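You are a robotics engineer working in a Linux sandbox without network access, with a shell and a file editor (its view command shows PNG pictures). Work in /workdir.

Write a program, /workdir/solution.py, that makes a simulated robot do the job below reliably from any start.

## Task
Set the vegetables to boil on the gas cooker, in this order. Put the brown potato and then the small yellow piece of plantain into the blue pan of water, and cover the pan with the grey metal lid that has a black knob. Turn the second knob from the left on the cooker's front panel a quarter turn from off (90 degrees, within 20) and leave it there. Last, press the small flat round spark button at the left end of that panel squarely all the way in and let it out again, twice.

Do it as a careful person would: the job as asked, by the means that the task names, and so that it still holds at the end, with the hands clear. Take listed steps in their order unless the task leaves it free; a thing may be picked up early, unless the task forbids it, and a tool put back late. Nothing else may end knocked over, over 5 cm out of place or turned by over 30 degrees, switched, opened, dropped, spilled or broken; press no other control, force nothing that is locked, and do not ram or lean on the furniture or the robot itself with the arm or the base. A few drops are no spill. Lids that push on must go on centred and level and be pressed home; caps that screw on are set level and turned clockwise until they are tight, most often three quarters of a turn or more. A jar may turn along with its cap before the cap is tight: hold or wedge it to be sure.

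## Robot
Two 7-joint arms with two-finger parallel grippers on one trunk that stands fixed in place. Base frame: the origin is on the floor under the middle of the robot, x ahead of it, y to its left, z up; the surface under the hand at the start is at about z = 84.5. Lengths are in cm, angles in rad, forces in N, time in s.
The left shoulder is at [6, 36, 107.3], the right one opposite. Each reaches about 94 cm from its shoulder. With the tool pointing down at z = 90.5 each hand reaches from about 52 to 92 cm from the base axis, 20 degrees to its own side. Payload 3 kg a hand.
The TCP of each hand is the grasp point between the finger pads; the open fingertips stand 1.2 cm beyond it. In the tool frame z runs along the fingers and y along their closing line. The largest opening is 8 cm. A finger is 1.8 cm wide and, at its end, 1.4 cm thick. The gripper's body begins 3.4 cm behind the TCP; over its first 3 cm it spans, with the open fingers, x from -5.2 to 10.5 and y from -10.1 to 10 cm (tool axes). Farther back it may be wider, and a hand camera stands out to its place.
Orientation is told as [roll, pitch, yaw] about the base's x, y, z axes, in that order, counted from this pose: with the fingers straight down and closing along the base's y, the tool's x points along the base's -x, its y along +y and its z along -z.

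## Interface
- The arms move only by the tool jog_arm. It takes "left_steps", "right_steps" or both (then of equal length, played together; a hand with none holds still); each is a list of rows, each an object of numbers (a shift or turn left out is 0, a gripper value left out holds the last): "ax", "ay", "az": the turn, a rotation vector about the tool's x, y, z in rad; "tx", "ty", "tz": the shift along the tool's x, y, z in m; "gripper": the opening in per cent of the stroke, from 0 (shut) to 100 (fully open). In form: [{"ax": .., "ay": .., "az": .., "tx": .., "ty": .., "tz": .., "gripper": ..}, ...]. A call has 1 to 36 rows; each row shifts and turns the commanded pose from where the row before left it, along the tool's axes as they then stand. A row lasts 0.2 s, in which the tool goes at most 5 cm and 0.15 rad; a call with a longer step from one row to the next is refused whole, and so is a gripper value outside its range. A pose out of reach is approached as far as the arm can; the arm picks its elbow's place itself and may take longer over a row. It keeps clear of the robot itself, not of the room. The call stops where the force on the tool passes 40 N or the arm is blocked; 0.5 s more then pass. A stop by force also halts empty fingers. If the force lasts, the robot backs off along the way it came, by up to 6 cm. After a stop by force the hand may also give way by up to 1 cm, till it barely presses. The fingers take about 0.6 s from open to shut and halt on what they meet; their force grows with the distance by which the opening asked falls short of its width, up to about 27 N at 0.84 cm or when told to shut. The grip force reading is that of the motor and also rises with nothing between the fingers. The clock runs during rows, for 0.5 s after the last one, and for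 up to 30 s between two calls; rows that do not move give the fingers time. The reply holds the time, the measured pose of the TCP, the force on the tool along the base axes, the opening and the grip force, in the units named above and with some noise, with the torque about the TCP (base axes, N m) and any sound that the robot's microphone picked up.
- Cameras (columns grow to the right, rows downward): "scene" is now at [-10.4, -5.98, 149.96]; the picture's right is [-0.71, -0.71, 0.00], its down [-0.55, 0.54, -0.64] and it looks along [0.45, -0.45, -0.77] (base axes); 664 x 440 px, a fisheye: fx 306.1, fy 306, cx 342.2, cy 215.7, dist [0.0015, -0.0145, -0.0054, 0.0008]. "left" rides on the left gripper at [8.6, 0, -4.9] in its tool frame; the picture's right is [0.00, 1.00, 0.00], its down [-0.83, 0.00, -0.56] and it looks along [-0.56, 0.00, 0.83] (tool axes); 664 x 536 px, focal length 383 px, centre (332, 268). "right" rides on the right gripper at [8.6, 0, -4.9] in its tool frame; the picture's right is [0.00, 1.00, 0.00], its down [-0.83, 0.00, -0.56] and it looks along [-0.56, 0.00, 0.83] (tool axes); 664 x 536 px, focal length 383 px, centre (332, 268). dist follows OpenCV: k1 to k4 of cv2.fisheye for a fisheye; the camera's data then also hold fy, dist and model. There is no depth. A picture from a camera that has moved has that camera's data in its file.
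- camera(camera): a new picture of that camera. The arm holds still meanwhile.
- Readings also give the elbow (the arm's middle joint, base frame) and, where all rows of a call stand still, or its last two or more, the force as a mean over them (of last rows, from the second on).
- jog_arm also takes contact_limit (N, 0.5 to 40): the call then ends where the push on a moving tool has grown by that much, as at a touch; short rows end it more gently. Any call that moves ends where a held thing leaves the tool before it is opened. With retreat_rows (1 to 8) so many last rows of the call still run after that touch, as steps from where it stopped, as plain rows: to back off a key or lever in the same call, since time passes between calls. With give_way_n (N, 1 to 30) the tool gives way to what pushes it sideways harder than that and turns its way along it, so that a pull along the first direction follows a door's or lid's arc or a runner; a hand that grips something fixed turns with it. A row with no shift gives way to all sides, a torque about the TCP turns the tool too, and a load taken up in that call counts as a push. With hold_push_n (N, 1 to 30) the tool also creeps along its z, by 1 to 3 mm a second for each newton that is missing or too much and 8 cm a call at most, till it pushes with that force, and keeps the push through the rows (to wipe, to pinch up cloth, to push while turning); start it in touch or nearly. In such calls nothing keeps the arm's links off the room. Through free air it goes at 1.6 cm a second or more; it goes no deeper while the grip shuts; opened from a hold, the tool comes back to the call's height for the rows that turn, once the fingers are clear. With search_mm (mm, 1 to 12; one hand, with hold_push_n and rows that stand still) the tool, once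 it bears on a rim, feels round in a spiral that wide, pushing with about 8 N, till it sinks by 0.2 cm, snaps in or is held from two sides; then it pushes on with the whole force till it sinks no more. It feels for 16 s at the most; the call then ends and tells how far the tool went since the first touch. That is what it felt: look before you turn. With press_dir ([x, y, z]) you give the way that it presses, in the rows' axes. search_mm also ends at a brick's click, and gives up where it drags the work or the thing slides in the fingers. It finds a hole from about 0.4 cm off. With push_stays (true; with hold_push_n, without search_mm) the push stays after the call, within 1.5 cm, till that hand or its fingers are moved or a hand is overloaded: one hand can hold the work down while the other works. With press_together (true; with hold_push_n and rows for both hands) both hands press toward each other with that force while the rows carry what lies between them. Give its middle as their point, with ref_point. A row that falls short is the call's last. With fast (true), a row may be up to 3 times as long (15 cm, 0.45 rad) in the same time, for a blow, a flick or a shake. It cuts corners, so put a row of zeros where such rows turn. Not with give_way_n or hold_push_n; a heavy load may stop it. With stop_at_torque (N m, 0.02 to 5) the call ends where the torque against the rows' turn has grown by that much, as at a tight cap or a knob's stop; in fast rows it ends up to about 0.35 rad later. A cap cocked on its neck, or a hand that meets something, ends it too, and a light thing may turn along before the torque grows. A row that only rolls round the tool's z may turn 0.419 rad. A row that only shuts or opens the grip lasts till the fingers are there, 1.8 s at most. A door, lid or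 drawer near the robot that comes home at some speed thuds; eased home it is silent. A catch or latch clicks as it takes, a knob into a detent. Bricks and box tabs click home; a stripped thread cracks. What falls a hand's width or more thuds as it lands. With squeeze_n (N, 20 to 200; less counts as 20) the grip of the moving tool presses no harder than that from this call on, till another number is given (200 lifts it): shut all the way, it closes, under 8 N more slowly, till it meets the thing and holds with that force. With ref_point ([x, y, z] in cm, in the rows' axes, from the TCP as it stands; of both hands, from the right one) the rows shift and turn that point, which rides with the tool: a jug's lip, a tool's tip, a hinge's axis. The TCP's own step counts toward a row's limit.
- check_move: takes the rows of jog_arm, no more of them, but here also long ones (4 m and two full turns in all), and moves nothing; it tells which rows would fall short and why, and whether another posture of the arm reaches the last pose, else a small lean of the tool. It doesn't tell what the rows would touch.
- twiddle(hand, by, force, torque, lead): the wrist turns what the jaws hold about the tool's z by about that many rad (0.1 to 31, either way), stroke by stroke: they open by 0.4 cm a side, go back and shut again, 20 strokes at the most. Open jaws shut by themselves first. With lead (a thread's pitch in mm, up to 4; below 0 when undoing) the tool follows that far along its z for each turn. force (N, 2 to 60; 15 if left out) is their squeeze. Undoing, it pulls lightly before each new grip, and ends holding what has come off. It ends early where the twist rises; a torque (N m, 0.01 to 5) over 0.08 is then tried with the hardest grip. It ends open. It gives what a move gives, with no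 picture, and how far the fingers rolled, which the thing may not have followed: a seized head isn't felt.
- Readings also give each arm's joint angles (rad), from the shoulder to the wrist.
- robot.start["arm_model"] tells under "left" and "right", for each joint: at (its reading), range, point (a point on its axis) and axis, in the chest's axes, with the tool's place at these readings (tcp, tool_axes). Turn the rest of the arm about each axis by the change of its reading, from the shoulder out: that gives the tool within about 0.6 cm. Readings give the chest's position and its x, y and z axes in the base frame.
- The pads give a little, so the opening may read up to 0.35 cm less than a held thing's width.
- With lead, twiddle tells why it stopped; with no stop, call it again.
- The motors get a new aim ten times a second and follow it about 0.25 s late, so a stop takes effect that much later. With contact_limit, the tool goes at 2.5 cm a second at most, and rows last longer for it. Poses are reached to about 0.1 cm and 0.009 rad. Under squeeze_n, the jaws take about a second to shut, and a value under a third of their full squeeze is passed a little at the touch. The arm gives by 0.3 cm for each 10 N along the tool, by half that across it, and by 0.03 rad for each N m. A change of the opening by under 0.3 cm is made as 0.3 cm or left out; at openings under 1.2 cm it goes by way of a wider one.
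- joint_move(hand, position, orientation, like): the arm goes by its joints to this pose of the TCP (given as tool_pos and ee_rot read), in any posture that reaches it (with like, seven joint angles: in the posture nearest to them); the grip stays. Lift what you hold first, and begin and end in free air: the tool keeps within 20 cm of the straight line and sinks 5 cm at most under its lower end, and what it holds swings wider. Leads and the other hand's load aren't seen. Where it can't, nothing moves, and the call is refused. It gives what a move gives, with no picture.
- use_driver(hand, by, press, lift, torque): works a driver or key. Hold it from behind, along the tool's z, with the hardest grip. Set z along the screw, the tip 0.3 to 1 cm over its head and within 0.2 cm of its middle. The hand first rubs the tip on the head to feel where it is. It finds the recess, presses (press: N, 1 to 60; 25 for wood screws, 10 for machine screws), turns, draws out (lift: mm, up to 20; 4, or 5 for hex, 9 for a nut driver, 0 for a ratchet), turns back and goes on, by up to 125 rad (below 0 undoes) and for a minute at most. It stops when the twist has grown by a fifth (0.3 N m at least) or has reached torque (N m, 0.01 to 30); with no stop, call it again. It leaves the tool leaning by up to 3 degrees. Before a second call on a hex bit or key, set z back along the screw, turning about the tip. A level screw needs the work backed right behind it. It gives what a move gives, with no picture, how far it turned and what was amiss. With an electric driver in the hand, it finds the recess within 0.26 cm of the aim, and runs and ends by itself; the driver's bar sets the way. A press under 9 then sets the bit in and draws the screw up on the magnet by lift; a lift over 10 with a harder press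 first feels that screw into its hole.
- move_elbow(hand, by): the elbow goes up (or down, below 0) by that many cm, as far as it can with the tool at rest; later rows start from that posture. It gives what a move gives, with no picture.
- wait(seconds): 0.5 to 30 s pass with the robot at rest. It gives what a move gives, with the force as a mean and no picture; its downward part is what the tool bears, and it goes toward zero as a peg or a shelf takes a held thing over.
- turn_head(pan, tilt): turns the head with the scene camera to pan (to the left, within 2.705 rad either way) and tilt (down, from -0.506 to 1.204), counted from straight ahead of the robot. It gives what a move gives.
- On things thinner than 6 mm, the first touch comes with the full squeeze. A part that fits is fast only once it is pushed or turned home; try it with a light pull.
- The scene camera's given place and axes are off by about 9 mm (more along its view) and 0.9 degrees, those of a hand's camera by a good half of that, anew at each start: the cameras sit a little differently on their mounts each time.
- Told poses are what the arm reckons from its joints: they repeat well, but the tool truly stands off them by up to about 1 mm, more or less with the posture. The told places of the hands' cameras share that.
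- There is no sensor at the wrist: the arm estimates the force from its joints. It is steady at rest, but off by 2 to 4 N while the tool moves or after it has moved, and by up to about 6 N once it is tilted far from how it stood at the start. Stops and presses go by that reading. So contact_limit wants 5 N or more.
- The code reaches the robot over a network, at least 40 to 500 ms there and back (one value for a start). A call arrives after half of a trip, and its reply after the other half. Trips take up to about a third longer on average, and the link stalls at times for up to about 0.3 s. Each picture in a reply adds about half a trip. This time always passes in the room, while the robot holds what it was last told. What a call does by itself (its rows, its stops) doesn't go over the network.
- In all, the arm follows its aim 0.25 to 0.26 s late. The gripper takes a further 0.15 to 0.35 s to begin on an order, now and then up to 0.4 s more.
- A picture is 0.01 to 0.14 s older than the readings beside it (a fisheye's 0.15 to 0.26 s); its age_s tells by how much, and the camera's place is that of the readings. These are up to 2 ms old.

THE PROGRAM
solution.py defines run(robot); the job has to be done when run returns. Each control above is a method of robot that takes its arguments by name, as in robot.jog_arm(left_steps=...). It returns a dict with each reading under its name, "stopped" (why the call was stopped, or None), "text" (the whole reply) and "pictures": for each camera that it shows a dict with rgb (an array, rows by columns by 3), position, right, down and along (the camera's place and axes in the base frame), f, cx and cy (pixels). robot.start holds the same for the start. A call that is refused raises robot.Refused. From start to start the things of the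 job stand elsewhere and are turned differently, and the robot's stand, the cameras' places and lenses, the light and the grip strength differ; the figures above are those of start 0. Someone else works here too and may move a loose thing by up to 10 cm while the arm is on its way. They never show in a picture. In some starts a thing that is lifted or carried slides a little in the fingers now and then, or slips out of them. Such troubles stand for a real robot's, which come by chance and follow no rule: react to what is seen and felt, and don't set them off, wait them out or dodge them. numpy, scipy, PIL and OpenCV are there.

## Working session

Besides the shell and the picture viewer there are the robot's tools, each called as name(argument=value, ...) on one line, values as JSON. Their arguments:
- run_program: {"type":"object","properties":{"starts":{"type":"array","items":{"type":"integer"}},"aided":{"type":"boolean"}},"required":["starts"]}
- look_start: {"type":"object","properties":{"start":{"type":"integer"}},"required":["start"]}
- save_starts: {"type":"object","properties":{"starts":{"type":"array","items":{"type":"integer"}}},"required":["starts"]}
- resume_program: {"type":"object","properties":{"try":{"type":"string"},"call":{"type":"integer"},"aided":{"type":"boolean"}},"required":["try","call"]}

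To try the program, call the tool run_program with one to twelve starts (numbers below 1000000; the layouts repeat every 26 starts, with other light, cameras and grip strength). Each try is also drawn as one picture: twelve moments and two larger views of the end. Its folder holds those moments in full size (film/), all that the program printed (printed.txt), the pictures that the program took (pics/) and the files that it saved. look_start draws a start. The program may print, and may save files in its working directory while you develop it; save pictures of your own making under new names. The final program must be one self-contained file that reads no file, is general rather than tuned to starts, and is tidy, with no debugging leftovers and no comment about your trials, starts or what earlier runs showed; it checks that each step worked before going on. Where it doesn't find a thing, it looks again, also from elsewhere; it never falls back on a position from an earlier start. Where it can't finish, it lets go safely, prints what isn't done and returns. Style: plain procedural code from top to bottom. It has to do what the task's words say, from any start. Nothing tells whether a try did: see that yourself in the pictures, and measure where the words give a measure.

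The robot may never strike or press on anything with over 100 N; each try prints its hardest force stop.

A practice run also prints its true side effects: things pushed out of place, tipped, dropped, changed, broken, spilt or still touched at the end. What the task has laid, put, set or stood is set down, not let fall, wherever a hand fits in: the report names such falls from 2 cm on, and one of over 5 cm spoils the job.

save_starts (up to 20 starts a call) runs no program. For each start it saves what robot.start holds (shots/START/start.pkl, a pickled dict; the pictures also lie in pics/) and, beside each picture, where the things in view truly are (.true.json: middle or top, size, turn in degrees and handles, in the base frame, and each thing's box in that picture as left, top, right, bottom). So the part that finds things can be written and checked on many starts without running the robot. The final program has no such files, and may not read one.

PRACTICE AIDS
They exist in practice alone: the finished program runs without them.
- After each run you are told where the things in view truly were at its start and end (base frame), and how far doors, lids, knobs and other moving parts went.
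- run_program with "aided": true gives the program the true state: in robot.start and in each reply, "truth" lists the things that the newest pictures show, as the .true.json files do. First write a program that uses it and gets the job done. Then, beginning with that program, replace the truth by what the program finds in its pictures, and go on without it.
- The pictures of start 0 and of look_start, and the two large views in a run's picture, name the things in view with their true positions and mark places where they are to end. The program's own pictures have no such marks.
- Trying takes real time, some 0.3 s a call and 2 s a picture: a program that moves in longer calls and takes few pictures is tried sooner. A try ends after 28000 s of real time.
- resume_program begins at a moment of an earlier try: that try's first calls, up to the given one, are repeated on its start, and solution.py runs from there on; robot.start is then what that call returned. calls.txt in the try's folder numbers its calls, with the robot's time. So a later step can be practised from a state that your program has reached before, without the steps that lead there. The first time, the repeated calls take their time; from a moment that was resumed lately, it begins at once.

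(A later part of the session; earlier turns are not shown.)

```bash
cd /workdir/dev; ls; wc -l src/*; cat mk.sh; cat src/a_kin.py src/b_plan.py
```

```text
ba.py
cal6.pkl
ed.py
ev.sh
geo.py
lib.py
map1.py
map2.py
map3.py
mk.sh
parts
potato_hull.npy
sheet.py
src
t1.py
t10.py
t11.py
t12.py
t13.py
t14.py
t15.py
t16.py
t17.py
t18.py
t19.py
t2.py
t20.py
t21.py
t22.py
t23.py
t24.py
t3.py
t4.py
t5.py
t6.py
t7.py
t8.py
t9.py
tab.py
  182 src/a_kin.py
  184 src/b_plan.py
  109 src/c_move.py
  173 src/e_ways.py
   45 src/f_truth.py
  354 src/g_job.py
   82 src/x_exp3.py
   12 src/x_exp4.py
   28 src/x_exp5.py
   13 src/x_exp6.py
   53 src/z_debug.py
 1235 total
#!/bin/bash
cd /workdir/dev/src
out=/workdir/solution.py
for f in "$@"; do cat $f; echo; echo; done | cat -s > /dev/null
python - "$@" <<'P'
import sys
open('/workdir/solution.py','w').write("\n\n\n".join(open(f).read().strip("\n") for f in sys.argv[1:])+"\n")
P
python -m pyflakes $out 2>/dev/null || python -m py_compile $out
"""Potato and plantain into the pan, lid on, gas knob a quarter turn, spark button twice.

Lengths are in cm and angles in rad. A pose is a pair (position, axes) in the base frame.
The cooker's frame has its origin on the floor under the second knob: u runs into the
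cooker, v to its left and z up.
"""
import itertools

import cv2
import numpy as np
from scipy.ndimage import gaussian_filter, gaussian_filter1d, map_coordinates
from scipy.optimize import least_squares
from scipy.sparse.csgraph import dijkstra
from scipy.spatial.distance import cdist
from scipy.spatial.transform import Rotation


# ---------------------------------------------------------------- geometry

UP = np.array([0.0, 0.0, 1.0])
TOOL_DOWN = np.diag([-1.0, 1.0, -1.0])


def unit(v):
    return v / (np.linalg.norm(v, axis=-1, keepdims=True) + 1e-12)


def dot(a, b):
    return (a * b).sum(-1)


def turn(vector):
    return Rotation.from_rotvec(vector).as_matrix()


def turn_between(axes, goal):
    """The rotation vector that takes these axes to the goal, in the base frame."""
    return Rotation.from_matrix(goal @ np.swapaxes(axes, -1, -2)).as_rotvec()


def heading(angle):
    return np.stack([np.cos(angle), np.sin(angle), np.zeros_like(angle)], -1)


def apart(a, b):
    """Level distance between two points."""
    return np.hypot(a[0] - b[0], a[1] - b[1])


def at_height(point, z):
    return np.array([point[0], point[1], z])


def between(start, goal, step, step_turn):
    """Poses along the straight way from one pose to another, the first left out."""
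    rotation = turn_between(start[1], goal[1])
    count = int(max(np.linalg.norm(goal[0] - start[0]) / step, np.linalg.norm(rotation) / step_turn)) + 1
    return [(start[0] + (goal[0] - start[0]) * i / count, turn(rotation * i / count) @ start[1])
            for i in range(1, count + 1)]


def subdivided(poses, step, step_turn):
    return [p for start, goal in zip(poses, poses[1:]) for p in between(start, goal, step, step_turn)]


def to_base(world, points):
    return world["origin"] + np.asarray(points, float) @ world["axes"].T


def to_cooker(world, points):
    return (points - world["origin"]) @ world["axes"]


# ---------------------------------------------------------------- the arms

HANDS = ("left", "right")
OTHER = {"left": "right", "right": "left"}
MIRROR = {"right": np.array([1.0, 1.0, 1.0]), "left": np.array([1.0, -1.0, 1.0])}
SHOULDER = np.array([6.0, -36.0, 107.3])      # the right one; the left arm is its mirror image
UPPER_ARM, FOREARM, ELBOW_OFFSET, WRIST_OFFSET, HAND_LENGTH = 31.6, 38.4, 8.25, 8.8, 20.7
SENSE = np.array([1, 1, 1, -1, 1, -1, 1])
LOW = np.array([-2.862, -1.728, -2.862, 0.45, -2.862, -0.576, -3.648])
HIGH = np.array([2.862, 1.728, 2.862, 3.037, 2.862, 3.124, 2.077])
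OPEN = 8.0

# Balls that cover an arm: link (7 is the tool), middle in that link's axes, radius.
BALLS = np.array([
    (0, 0, 0, -19, 6.3), (0, 0, 0, -12, 6.3), (0, 0, -3, -6, 6.3), (0, 0, -7, 0, 6.3),
    (1, 0, 0, 0, 6.3), (1, 0, 0, 7, 6.3), (1, 0, -6, 3, 6.3), (1, 0, -12, 0, 6.3), (1, 0, -18, 0, 6.3),
    (2, 0, 0, -8, 6.2), (2, 4, 3, -4, 6.0), (2, 8.25, 7, 0, 5.8),
    (3, 0, 0, 0, 5.8), (3, 0, 0, 7, 5.8), (3, -4, 4, 3, 6.0), (3, -8.25, 9, 0, 6.2),
    (4, 0, 0, -24, 6.0), (4, 0, 3.5, -19, 5.2), (4, 0, 7, -14.5, 4.3), (4, 0, 8.5, -10, 4.1),
    (4, 0, 8.5, -5.5, 4.5), (4, 0, 8.2, 0, 5.4),
    (5, 0, 0, 0, 5.3), (5, 4.4, 0, 0, 5.3), (5, 8.8, 3.5, 0, 5.3), (5, 8.8, -2, 0, 5.0),
    (7, 0, 0, -13.5, 5.0), (7, 0, -6.3, -12.3, 3.0),
    *[(7, 0, y, z, 3.1) for y in (-7.7, -3.8, 0, 3.8, 7.7) for z in (-6.3, -8.5)],
    (7, 9.2, 0, -6.1, 2.2), (7, 5.5, 0, -8.5, 2.0), (7, -3.6, 0, -6.3, 2.4)])
LINK, RADII = BALLS[:, 0].astype(int), BALLS[:, 4]
MOVING = LINK >= 2
OWN_PAIRS = np.argwhere((LINK[:, None] <= 1) & (LINK >= 5) | (LINK[:, None] <= 3) & (LINK == 7)).T


def link_frames(hand, q):
    """Origins (n, 8, 3) and axes (n, 8, 3, 3) of the seven links and the tool."""
    angles = np.atleast_2d(q) * SENSE + [0, 0, 0, 0, 0, np.pi, np.pi / 4]
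    chain = ((0, 0, 0), (0, 0, -1), (0, UPPER_ARM, 1), (ELBOW_OFFSET, 0, 1),
             (-ELBOW_OFFSET, FOREARM, -1), (0, 0, 1), (WRIST_OFFSET, 0, 1))
    x, y, z = (np.tile(axis, (len(angles), 1)) for axis in np.eye(3))
    origin = np.tile(SHOULDER, (len(angles), 1))
    origins, axes = [], []
    for (a, d, twist), angle in zip(chain, angles.T):
        if twist:
            y, z = twist * z, -twist * y
        origin = origin + a * x + d * z
        c, s = np.cos(angle)[:, None], np.sin(angle)[:, None]
        x, y = c * x + s * y, c * y - s * x
        origins.append(origin)
        axes.append(np.stack([x, y, z], -1))
    origins.append(origin + HAND_LENGTH * z)
    axes.append(np.stack([(y - x) / np.sqrt(2), -(x + y) / np.sqrt(2) * MIRROR[hand][1], z], -1))
    return np.stack(origins, 1) * MIRROR[hand], np.stack(axes, 1) * MIRROR[hand][:, None]


def joint_margin(q):
    return np.minimum(q - LOW, HIGH - q).min(-1)


def postures(hand, pose):
    """Joint readings (n, 7) that reach a tool pose, for readings all over the last joint's range."""
    rolls = np.linspace(LOW[6], HIGH[6], 100)
    tx, ty, tz = (pose[1] * MIRROR[hand][:, None] * MIRROR[hand]).T
    x6 = -np.cos(rolls)[:, None] * tx + np.sin(rolls)[:, None] * ty
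    span = pose[0] * MIRROR[hand] - HAND_LENGTH * tz - WRIST_OFFSET * x6 - SHOULDER
    upper, fore = np.hypot(UPPER_ARM, ELBOW_OFFSET), np.hypot(FOREARM, ELBOW_OFFSET)
    found = []
    with np.errstate(invalid="ignore", divide="ignore"):
        q4 = (np.arctan(ELBOW_OFFSET / UPPER_ARM) + np.arctan(ELBOW_OFFSET / FOREARM)
              + np.arccos((dot(span, span) - upper ** 2 - fore ** 2) / (2 * upper * fore)))
        c4, s4 = np.cos(q4)[:, None], -np.sin(q4)[:, None]
        across = UPPER_ARM * s4 + ELBOW_OFFSET * (c4 - 1)
        along = UPPER_ARM * c4 - ELBOW_OFFSET * s4 + FOREARM
        a, b = dot(span, x6), -span @ tz
        for branch in (1, -1):
            wrist = np.arctan2(a, b) + branch * np.arccos(along[:, 0] / np.hypot(a, b))
            c6, s6 = np.cos(wrist)[:, None], np.sin(wrist)[:, None]
            x5, y4 = c6 * x6 + s6 * tz, s6 * x6 - c6 * tz
            x4 = (span - along * y4) / across
            q5 = np.arctan2(-dot(x5, np.cross(x4, y4)), dot(x5, x4))
            q6 = (np.pi + 2 - wrist) % (2 * np.pi) - 2
            x3, z3 = c4 * x4 - s4 * y4, s4 * x4 + c4 * y4
            for flip in (1, -1):
                q1, q2 = np.arctan2(flip * z3[:, 1], flip * z3[:, 0]), flip * np.arccos(z3[:, 2])
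                x2 = np.stack([np.cos(q2) * np.cos(q1), np.cos(q2) * np.sin(q1), -np.sin(q2)], -1)
                q3 = np.arctan2(x3[:, 1] * np.cos(q1) - x3[:, 0] * np.sin(q1), dot(x3, x2))
                found.append(np.stack([q1, q2, q3, q4, q5, q6, rolls], -1))
        found = np.concatenate(found)
        return found[joint_margin(found) > 0.08]


def follow(hand, q, poses):
    """Joint readings (poses, n, 7) as arms in n postures jog through close poses, and their worst misses."""
    track, miss = [], np.zeros(len(q))
    for position, goal in poses:
        for _ in range(2):
            origins, axes = link_frames(hand, q)
            spin = axes[:, :7, :, 2] * SENSE[:, None] * MIRROR[hand][1]
            rates = np.concatenate([np.cross(spin, origins[:, 7:] - origins[:, :7]) / 100, spin], 2)
            error = np.c_[(position - origins[:, 7]) / 100, turn_between(axes[:, 7], goal)]
            normal = np.swapaxes(rates, 1, 2) @ rates + 1e-5 * np.eye(6)
            q = q + (rates @ np.linalg.solve(normal, error[..., None]))[..., 0]
        miss = np.maximum(miss, 100 * np.linalg.norm(error[:, :3], axis=1))
        track.append(q)
    return np.array(track), miss


def arm_balls(hand, q):
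    """Middles (n, balls, 3) of the balls that cover an arm, and the tool's positions and axes."""
    origins, axes = link_frames(hand, q)
    local = BALLS[:, 1:4] * np.where(LINK[:, None] == 7, MIRROR[hand], 1)
    return origins[:, LINK] + np.einsum("nbij,bj->nbi", axes[:, LINK], local), origins[:, 7], axes[:, 7]


# ---------------------------------------------------------------- the room

COUNTER_TOP, GRATE_TOP = 88.5, 87.6

# The fitted kitchen round the cooker, as boxes: from and to in u, v and z.
FURNITURE = np.array([
    (0.5, 70, -29.5, 19.5, 0, 85.5),          # cooker
    (7, 53, -29, 18, 0, GRATE_TOP),           # pan supports
    (53, 70, -29.5, 19.5, 0, 102),            # cooker's back
    (-2, 1, -27, 10.5, 78, 82.3),             # knobs
    (-5.1, 1, -28, 18, 70.8, 73.5),           # oven handle
    (-2, 70, 26.5, 250, 0, COUNTER_TOP),      # left counter
    (46, 60, 32, 47, 0, 97),                  # soap tub
    (42, 70, 58, 250, 0, 122),                # taps
    (-2, 70, 115, 250, 0, 115),               # things beyond the sink
    (-250, 0, -250, -40, 0, COUNTER_TOP),     # right counter
    (0, 70, -250, -46, 0, COUNTER_TOP),
    (-250, 70, -250, -58, 0, 122),            # things on the right counter
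    (60, 90, -250, 250, 0, 250),              # wall
    (23, 70, -250, 250, 136, 250),            # wall cupboards
    (-14, 30, 105, 250, 136, 250),
    (-250, 70, -250, -42, 150, 250)], float)

# The wall cupboards' open doors, as upright slabs: both ends in u and v, half thickness, from and to in z.
DOORS = np.array([(28.4, -9.8, 8, 18.5, 2.5, 136, 250), (24, 25, -11, 39, 2.5, 136, 250),
                  (22, 66, -10, 78, 2.5, 136, 250)], float)

# The robot's platform, mast and head as boxes and the feet of its arms as slabs, in the base frame.
TRUNK = np.array([(-21, 16.2, -49, 49, 0, 73.3), (-21, -13, -4, 4, 74, 150), (-24, -2, -14, 14, 142, 170)], float)
FEET = np.array([(-1, y, front, y, radius, 74, top) for y in (-36, 36)
                 for front, radius, top in ((5, 10.6, 77.2), (7.4, 8.3, 82.8), (7.4, 7.3, 84.8))])


def box_distance(points, boxes):
    nearest = np.full(points.shape[:-1], np.inf)
    for box in boxes:
        x, y, z = (np.maximum(box[2 * i] - points[..., i], points[..., i] - box[2 * i + 1]) for i in range(3))
        outside = np.sqrt(np.maximum(x, 0) ** 2 + np.maximum(y, 0) ** 2 + np.maximum(z, 0) ** 2)
        nearest = np.minimum(nearest, outside + np.minimum(np.maximum(np.maximum(x, y), z), 0))
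    return nearest


def slab_distance(points, slabs):
    nearest = np.full(points.shape[:-1], np.inf)
    for u0, v0, u1, v1, radius, bottom, top in slabs:
        u, v, du, dv = points[..., 0] - u0, points[..., 1] - v0, u1 - u0, v1 - v0
        share = np.clip((u * du + v * dv) / (du * du + dv * dv + 1e-9), 0, 1)
        side = np.hypot(u - share * du, v - share * dv) - radius
        rise = np.maximum(bottom - points[..., 2], points[..., 2] - top)
        outside = np.hypot(np.maximum(side, 0), np.maximum(rise, 0))
        nearest = np.minimum(nearest, outside + np.minimum(np.maximum(side, rise), 0))
    return nearest


def loose_slabs(world, ignore):
    """The loose things where they were last seen, as upright slabs in the cooker's frame."""
    slabs = []
    for name, thing in world["things"].items():
        if name in ignore:
            continue
        u, v, z = to_cooker(world, thing["place"])
        for radius, top in SHAPES[name]:
            slabs.append((u, v, u, v, radius, 0, z + top))
        if name == "pan":
            tip = to_cooker(world, thing["place"] + HANDLE_REACH * thing["handle"])
            slabs.append((u, v, tip[0], tip[1], 1.5, z - 2.3, z))
    return slabs


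def clearance(world, hand, q, opening=OPEN, load=0.0, ignore=()):
    """The room that an arm has in each posture. The hand's counts threefold, as its shape is well known.

    With no opening the fingers are left out. Load is the radius of a thing between them,
    which has to stay low over the worktops.
    """
    balls, position, axes = arm_balls(hand, q)
    extra = [(0, 0, 0, load)] if load else []
    if opening is not None:
        extra += [(0, side * (opening / 2 + y), z, radius) for side in (-1, 1)
                  for y, z, radius in ((0.7, 0.2, 1.1), (1.3, -2.0, 1.4))]
    extra = np.array(extra).reshape(-1, 4)
    points = np.concatenate([balls[:, MOVING], position[:, None] + extra[:, :3] @ np.swapaxes(axes, 1, 2)], 1)
    radii = np.r_[RADII[MOVING], extra[:, 3]]
    weights = np.r_[np.where(LINK[MOVING] == 7, 3, 1), np.full(len(extra), 3)]
    local = to_cooker(world, points)
    room = np.minimum(box_distance(local, FURNITURE), slab_distance(local, loose_slabs(world, ignore)))
    fixed = np.minimum.reduce([slab_distance(local, DOORS), box_distance(points, TRUNK), slab_distance(points, FEET)])
    if "other arm" not in ignore:
        other = arm_balls(OTHER[hand], joints(world, OTHER[hand]))[0][0]
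        gaps = (cdist(points.reshape(-1, 3), other) - RADII).min(1)
        fixed = np.minimum(fixed, gaps.reshape(fixed.shape) - 1)
    first, second = OWN_PAIRS
    own = np.linalg.norm(balls[:, first] - balls[:, second], axis=-1) - RADII[first] - RADII[second]
    least = np.minimum(np.minimum((room - radii) * weights, fixed - radii).min(1), own.min(1))
    if load:
        u, _, z = to_cooker(world, position).T
        least = np.minimum(least, np.minimum(u + 4, 112 - z))
    return least


# ---------------------------------------------------------------- planning

def strain(room, margin):
    """The cost of passing near obstacles and joint limits; infinite where too near."""
    cost = 0.25 * np.maximum(5 - room, 0) ** 2 + 40 * np.maximum(0.35 - margin, 0) ** 2
    return np.where((room > 0.8) & (margin > 0.08), cost, np.inf)


def track_strain(world, hand, q, poses, **fit):
    """For arms that stand in the first pose in n postures: the cost of jogging through the others."""
    track, miss = follow(hand, q, poses[:1] + subdivided(poses, 2.0, 0.12))
    jump = np.abs(np.diff(track, axis=0)).max((0, 2), initial=0)
    margin = joint_margin(track).min(0)
    cost = np.full(len(q), np.inf)
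    good = (miss < 0.5) & (jump < 0.45) & (margin > 0.08)
    if good.any():
        room = clearance(world, hand, track[:, good].reshape(-1, 7), **fit).reshape(len(track), -1).min(0)
        cost[good] = strain(room, margin[good]) + 10 * np.maximum(jump[good] - 0.2, 0)
    return cost


def best_posture(world, hand, poses, **fit):
    """The cost of the best posture in the first pose from which the others can be jogged, and that posture."""
    choices = [postures(hand, pose) for pose in (poses[-1], poses[len(poses) // 2], poses[0])]
    if min(map(len, choices)) == 0:
        return np.inf, None
    for q in choices:
        cost = strain(clearance(world, hand, q, **fit), joint_margin(q))
        if np.isinf(cost).all():
            return np.inf, None
    q = q[np.isfinite(cost)]
    q = q[::len(q) // 24 + 1]
    cost = track_strain(world, hand, q, poses, **fit) + 0.4 * np.linalg.norm(q - joints(world, hand), axis=1)
    return cost.min(), q[cost.argmin()]


def ranked_ways(world, ways, **fit):
    """The workable ones of some ways, best first. A way has a hand, poses and a cost; it gains a posture."""
    found = []
    for way in sorted(ways, key=lambda way: way["cost"]):
        if found and (way["cost"] + 1.0 > found[0]["total"] or len(found) >= 20):
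            break
        cost, q = best_posture(world, way["hand"], way["poses"], **fit)
        if np.isfinite(cost):
            found = sorted(found + [dict(way, total=way["cost"] + cost, q=q)], key=lambda way: way["total"])
    return found


def route(world, hand, goal, **fit):
    """Postures that lead to the goal with free straight joint moves between them, or None."""
    ends = np.array([joints(world, hand), goal])
    end_room = clearance(world, hand, ends, **fit)

    def free(a, b, wanted):
        q = np.linspace(a, b, int(np.abs(a - b).sum() / 0.05) + 2)
        needed = np.minimum(wanted, (end_room - 0.4 + 4 * cdist(q, ends)).min(1))
        return all((clearance(world, hand, q[part], **fit) > needed[part]).all()
                   for part in (slice(None, None, 6), slice(None)))

    if free(*ends, 4.0):
        return [goal]
    for count, spread, wanted in ((200, 0.35, 4.0), (400, 0.6, 3.5), (600, 1.0, 2.5), (600, 0.5, 1.5)):
        share = np.clip(world["random"].uniform(-0.3, 1.3, (count, 1)), 0, 1)
        noise = world["random"].normal(size=(count, 7)) * world["random"].uniform(0.1, 1, (count, 1))
        nodes = np.clip(ends[0] + share * (goal - ends[0]) + spread * noise, LOW + 0.2, HIGH - 0.2)
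        nodes = np.vstack([ends, nodes[clearance(world, hand, nodes, **fit) > wanted + 1]])
        lengths, passed = cdist(nodes, nodes) ** 1.2 + 0.3, set()
        for _ in range(200):
            distance, before = dijkstra(lengths, indices=0, return_predecessors=True)
            if np.isinf(distance[1]):
                break
            path = [1]
            while path[0]:
                path.insert(0, before[path[0]])
            for a, b in zip(path, path[1:]):
                if (a, b) not in passed and not free(nodes[a], nodes[b], wanted):
                    lengths[a, b] = lengths[b, a] = 0
                    break
                passed.add((a, b))
            else:
                return list(nodes[path[1:]])
    return None
```

```bash
cd /workdir/dev; cat src/c_move.py src/e_ways.py
```

```text
# ---------------------------------------------------------------- moving

def note(world, reply):
    world["readings"] = reply
    return reply


def joints(world, hand):
    return np.array(world["readings"][hand + "_joint angles"])


def tool_pose(world, hand):
    axes = Rotation.from_euler("xyz", world["readings"][hand + "_ee_rot"]).as_matrix() @ TOOL_DOWN
    return np.array(world["readings"][hand + "_tool_pos"]), axes


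def finger_gap(world, hand):
    return world["readings"][hand + "_gripper_width"]


def shifted(pose, shift):
    return pose[0] + shift, pose[1]


def backed(pose, distance):
    return shifted(pose, -distance * pose[1][:, 2])


def jog(world, hand, poses, step=3.0, step_turn=0.12, **options):
    """Takes the tool through poses in straight lines; tells why it was stopped, or None."""
    path = [tool_pose(world, hand)]
    path += subdivided(path + list(poses), step, step_turn)
    rows = [dict(zip(("tx", "ty", "tz", "ax", "ay", "az"),
                     np.r_[(b[0] - a[0]) @ a[1] / 100, turn_between(a[1], b[1]) @ a[1]].tolist()))
            for a, b in zip(path, path[1:])]
    for first in range(0, len(rows), 36):
        reply = note(world, world["robot"].jog_arm(**{hand + "_steps": rows[first:first + 36]}, **options))
        if reply["stopped"]:
            return reply["stopped"]
    return "fell short" if np.linalg.norm(tool_pose(world, hand)[0] - path[-1][0]) > 0.7 else None


def set_fingers(world, hand, opening, **options):
    rows = [{"gripper": float(np.clip(100 * opening / OPEN, 0, 100))}]
    note(world, world["robot"].jog_arm(**{hand + "_steps": rows}, **options))
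    return finger_gap(world, hand)


def travel(world, hand, goal, **fit):
    """Takes an arm to a posture by short joint moves; tells whether it arrived."""
    path = route(world, hand, goal, **fit)
    for node in path or ():
        start = joints(world, hand)
        for q in np.linspace(start, node, int(np.abs(node - start).max() / 0.7) + 2)[1:]:
            origins, axes = link_frames(hand, q)
            orientation = Rotation.from_matrix(axes[0, 7] @ TOOL_DOWN).as_euler("xyz")
            try:
                reply = note(world, world["robot"].joint_move(
                    hand=hand, position=origins[0, 7].tolist(), orientation=orientation.tolist(), like=q.tolist()))
            except world["robot"].Refused:
                return False
            if reply["stopped"]:
                return False
    return path is not None


def can_jog(world, hand, poses, **fit):
    """The cost of jogging through poses from where the arm stands."""
    return track_strain(world, hand, joints(world, hand)[None], [tool_pose(world, hand)] + list(poses), **fit)[0]


def park(world, hand):
    """Folds an arm away from the work and the furniture."""
    q = np.array([(swing, lean, 0, fold, 0, wrist, -0.8) for swing in np.linspace(-2.4, 1.2, 19)
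                  for lean, fold, wrist in ((-0.5, 2.6, 1.3), (-0.9, 2.7, 1.4), (-0.9, 2.7, 0.8))])
    work = np.array([(-30, 50, -30, 50, 0, 130)])
    away = box_distance(to_cooker(world, arm_balls(hand, q)[0][:, MOVING]), work) - RADII[MOVING]
    room = clearance(world, hand, q)
    cost = 0.6 * np.linalg.norm(q - joints(world, hand), axis=1) - 0.3 * np.minimum(away, 12).mean(1) * 3
    cost += strain(room - 2, joint_margin(q))
    for goal in q[np.argsort(cost)[:min(4, np.isfinite(cost).sum())]]:
        if travel(world, hand, goal):
            world["parked"].add(hand)
            return True
    return False


def reach(world, ways, **fit):
    """Brings a hand to the first pose of the best way, able to jog through the rest; gives that way, or None."""
    ways = [dict(way, cost=way["cost"] + (way["hand"] in world["parked"])) for way in ways]
    alone = dict(fit, ignore=(*fit.get("ignore", ()), "other arm"))
    passing = dict(fit, ignore=(), opening=OPEN if fit.get("opening") is None else fit["opening"])
    for way in ranked_ways(world, ways, **alone)[:4]:
        hand, poses = way["hand"], way["poses"]
        if OTHER[hand] not in world["parked"]:
            park(world, OTHER[hand])
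        world["parked"].discard(hand)
        direct = max(can_jog(world, hand, poses, **fit), can_jog(world, hand, poses[:1], **passing))
        if way["cost"] + direct < way["total"] + 1.0:
            arrived = not jog(world, hand, poses[:1], step=2.0 if world["held"] else 4.0)
        else:
            arrived = travel(world, hand, way["q"], **passing)
        if arrived and np.isfinite(can_jog(world, hand, poses, **fit)):
            return way
        if world["held"] and not holds(world):
            break
    return None


# ---------------------------------------------------------------- ways to take and place things

# Radius and height over the thing's place of the upright cylinders that cover it.
SHAPES = {"potato": ((3.7, 2.9),), "plantain": ((1.9, 1.5),), "pan": ((6.9, 0.0),), "lid": ((8.3, -2.0), (1.6, 0.6))}
HANDLE_REACH, LID_RADIUS = 19.4, 8.3
PAN_RIM = 96.1
PANEL_IN = np.array([0.976, 0.0, -0.22])
KNOB, BUTTON = np.array([0.0, 0.0, 79.8]), np.array([0.4, 15.3, 79.7])


def hand_axes(closing, pitch=0.0, roll=0.0):
    """Fingers down and closing along a heading, then leant about that line and across it."""
    return turn(UP * (closing - np.pi / 2)) @ TOOL_DOWN @ turn([0, pitch, 0]) @ turn([roll, 0, 0])


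def bearing(hand, point):
    offset = point - SHOULDER * MIRROR[hand]
    return np.arctan2(offset[1], offset[0])


def leanings(hand, point, closing, pitches):
    """Tool axes that close along a heading and lean back toward the hand's shoulder, with their pitch."""
    side = np.sign(heading(bearing(hand, point)) @ hand_axes(closing)[:, 0])
    return [(hand_axes(closing, side * pitch), pitch) for pitch in np.radians(pitches)]


def viewing_pose(eye, target, down):
    """The tool pose that has its camera at the eye, aimed at the target, with the picture's down toward `down`."""
    along = unit(target - eye)
    right = unit(np.cross(down, along))
    axes = np.stack([right, np.cross(along, right), along], 1) @ CAMERA_AXES.T
    return eye - axes @ CAMERA_PLACE, axes


def top_views(target, hands, spread=6.0):
    """Ways to see a place from three sides above it or, with no spread, just once."""
    ways = []
    for hand in hands:
        outward = bearing(hand, target)
        for height, back in itertools.product((19, 16), (0, 4, 8, 12)):
            for angle in outward + np.radians(range(0, 360, 45)):
                middle = viewing_pose(target + height * UP - back * heading(outward), target, -heading(angle))
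                poses = [shifted(middle, spread * heading(angle + t)) for t in np.radians([60, -60, 180])]
                ways.append(dict(hand=hand, poses=poses if spread else [middle], cost=0.5 * (back + 19 - height)))
    return ways


def panel_views(world, target, hands):
    ways = []
    for hand in hands:
        for rise in np.radians([35, 45, 55]):
            for side in np.radians([0, -20, 20]):
                eye = target + 21 * world["axes"] @ (np.sin(rise) * UP - np.cos(rise) * heading(side))
                for down in (UP, -UP):
                    ways.append(dict(hand=hand, poses=[viewing_pose(eye, target, down)], cost=3 * rise + 3 * abs(side)))
    return ways


def vegetable_grips(world, name, hands):
    thing, ways = world["things"][name], []
    for hand in hands:
        outward = bearing(hand, thing["place"])
        middle, shorts = (thing["place"], (0.0, 0.7, 1.3)) if name == "potato" else (thing["place"] + 1.0 * UP, (0.0,))
        if name == "potato" and thing["narrow"] is not None:
            turns = np.radians([0, -15, 15, -30, 30, -45, 45, -65, 65, 90])
            closings = [(thing["narrow"] + t + flip, abs(t)) for t in turns for flip in (0, np.pi)]
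        else:
            closings = [(outward + t, 0.0) for t in np.radians(range(0, 360, 30))]
        for closing, askew in closings:
            for axes, pitch in leanings(hand, middle, closing, (0, 10, 20, 30, 38, 46, 54)):
                for short in shorts:
                    grip = backed((middle, axes), short)
                    lifted = shifted(grip, 6 * UP - 4 * np.sin(pitch) * heading(outward))
                    ways.append(dict(hand=hand, poses=[backed(grip, 9), grip, lifted], firm=not short and askew < 0.3,
                                     cost=7 * askew ** 2 + 4 * pitch ** 2 + 2 * pitch + 6 * short))
    return ways


def nearer_spots(world, hand, place):
    """Level shifts from a place to spots on the counter nearer to a hand's shoulder, with their costs."""
    shifts = []
    for u, v in itertools.product(range(8, 36, 3), (34, 37, 40)):
        shift = to_base(world, (u, v, place[2])) - place
        gain = -shift @ heading(bearing(hand, place))
        crowding = sum(max(10 - apart(place + shift, thing["place"]), 0) for thing in world["things"].values())
        if gain > 3:
            shifts.append((shift, crowding + 0.2 * np.linalg.norm(shift) - 0.5 * min(gain, 14)))
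    return shifts


def pan_drops(world, name, hands):
    """Ways to lower a vegetable into the pan, off its middle, till the hand is just over the rim."""
    rim, ways = world["things"]["pan"]["place"], []
    for hand in hands:
        for closing in np.radians(range(0, 360, 20)):
            for side in (-1, 1):
                spot = rim + side * (2.0 if name == "potato" else 3.0) * heading(closing + np.pi / 2)
                crowding = sum(3 * max(5.0 - apart(spot, place), 0) for place in world["in pan"].values())
                for axes, pitch in leanings(hand, spot, closing, (0, 6, 12, 18, 24)):
                    low = (spot - (3.2 * np.cos(pitch) - 2.9 * np.sin(pitch)) * UP, axes)
                    ways.append(dict(hand=hand, poses=[(spot + 6.5 * UP, axes), low], cost=14 * pitch + crowding))
    return ways


def lid_slides(world):
    """Level shifts that bring the lid out from under the pan's handle, shortest first."""
    knob, pan = world["things"]["lid"]["place"], world["things"]["pan"]
    rim = pan["place"]
    tip = rim + HANDLE_REACH * pan["handle"]
    slides = np.array([np.zeros(3)] + [length * heading(angle) for length in (2, 3.5, 5, 6.5)
                                       for angle in np.radians(range(0, 360, 15))])
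    body, handle = [(*rim[:2], *rim[:2], 6.9, 0, 200)], [(*rim[:2], *tip[:2], 1.6, 0, 200)]
    free = slab_distance(knob + slides, body + handle) > LID_RADIUS + 1.0
    away = slab_distance(knob + slides / 2, body) > min(LID_RADIUS + 1.0, slab_distance(knob, body))
    fitting = slides[free & (away | ~slides.any(1))]
    return fitting if len(fitting) and knob[2] < PAN_RIM else slides[:1]


def lid_ways(world, name):
    knob, rim, ways = world["things"][name]["place"], world["things"]["pan"]["place"], []
    for hand in HANDS:
        outward = heading(bearing(hand, knob))
        slide = min(lid_slides(world), key=lambda slide: np.linalg.norm(slide) + 1.5 * slide @ outward)
        for closing in np.radians(range(0, 360, 15)):
            for axes, pitch in leanings(hand, knob, closing, (0, 8, 16, 24, 32, 40)):
                grip = (knob + 0.3 * UP, axes)
                free = shifted(grip, 1.2 * UP + slide)
                high = (at_height(free[0], PAN_RIM + 6.5), axes)
                over = (at_height(rim, PAN_RIM + 6.5), axes)
                poses = [backed(grip, 8), grip, shifted(grip, 1.2 * UP), free, high, over,
                         shifted(over, -2.9 * UP), backed(over, 1.0)]
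                ways.append(dict(hand=hand, poses=poses, cost=8 * pitch ** 2 + 3 * pitch))
    return ways


def panel_axes(world, roll, pitch=0.0, swing=0.0):
    """Fingers into the panel and closing level, rolled clockwise, then leant about and across the closing line."""
    inward, left = world["axes"] @ PANEL_IN, world["axes"][:, 1]
    square = np.stack([np.cross(left, inward), left, inward], 1)
    return square @ turn([0, 0, roll]) @ turn([0, pitch, 0]) @ turn([swing, 0, 0])


def panel_leans(world):
    """Small turns that raise a hand at the panel or swing it sideways, with their angles."""
    inward, left = world["axes"] @ PANEL_IN, world["axes"][:, 1]
    return [(np.eye(3), 0.0)] + [(turn(lean * turn(inward * side) @ left), lean)
                                 for lean in np.radians([6, 10, 14, 19, 25]) for side in np.radians(range(-90, 91, 30))]


def knob_ways(world, now, by):
    inward, ways = world["axes"] @ PANEL_IN, []
    for hand in HANDS:
        for lean, angle in panel_leans(world):
            middle = to_base(world, KNOB) - (1.5 + 1.0 * angle) * inward
            for flip in (0, np.pi):
                arc = [(middle, lean @ panel_axes(world, now + flip + share * by)) for share in (0, 0.5, 1)]
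                before, after = (shifted(backed(pose, 2.4), 12 * (inward @ pose[1][:, 0]) * pose[1][:, 0])
                                 for pose in (arc[0], arc[-1]))
                ways.append(dict(hand=hand, poses=[before, *arc, after], cost=25 * angle ** 2 + 4 * angle))
    return ways


def button_ways(world):
    inward, ways = world["axes"] @ PANEL_IN, []
    for hand in HANDS:
        for roll in np.radians(range(0, 360, 20)):
            for pitch in np.radians([0, -10, 10, -20, 20, -30, 30]):
                axes = panel_axes(world, roll, pitch)
                touch = (to_base(world, BUTTON) - 1.2 * axes[:, 2], axes)
                ways.append(dict(hand=hand, poses=[shifted(touch, -3 * inward), shifted(touch, 0.4 * inward)], cost=30 * pitch ** 2 + 6 * abs(pitch)))
    return ways
```

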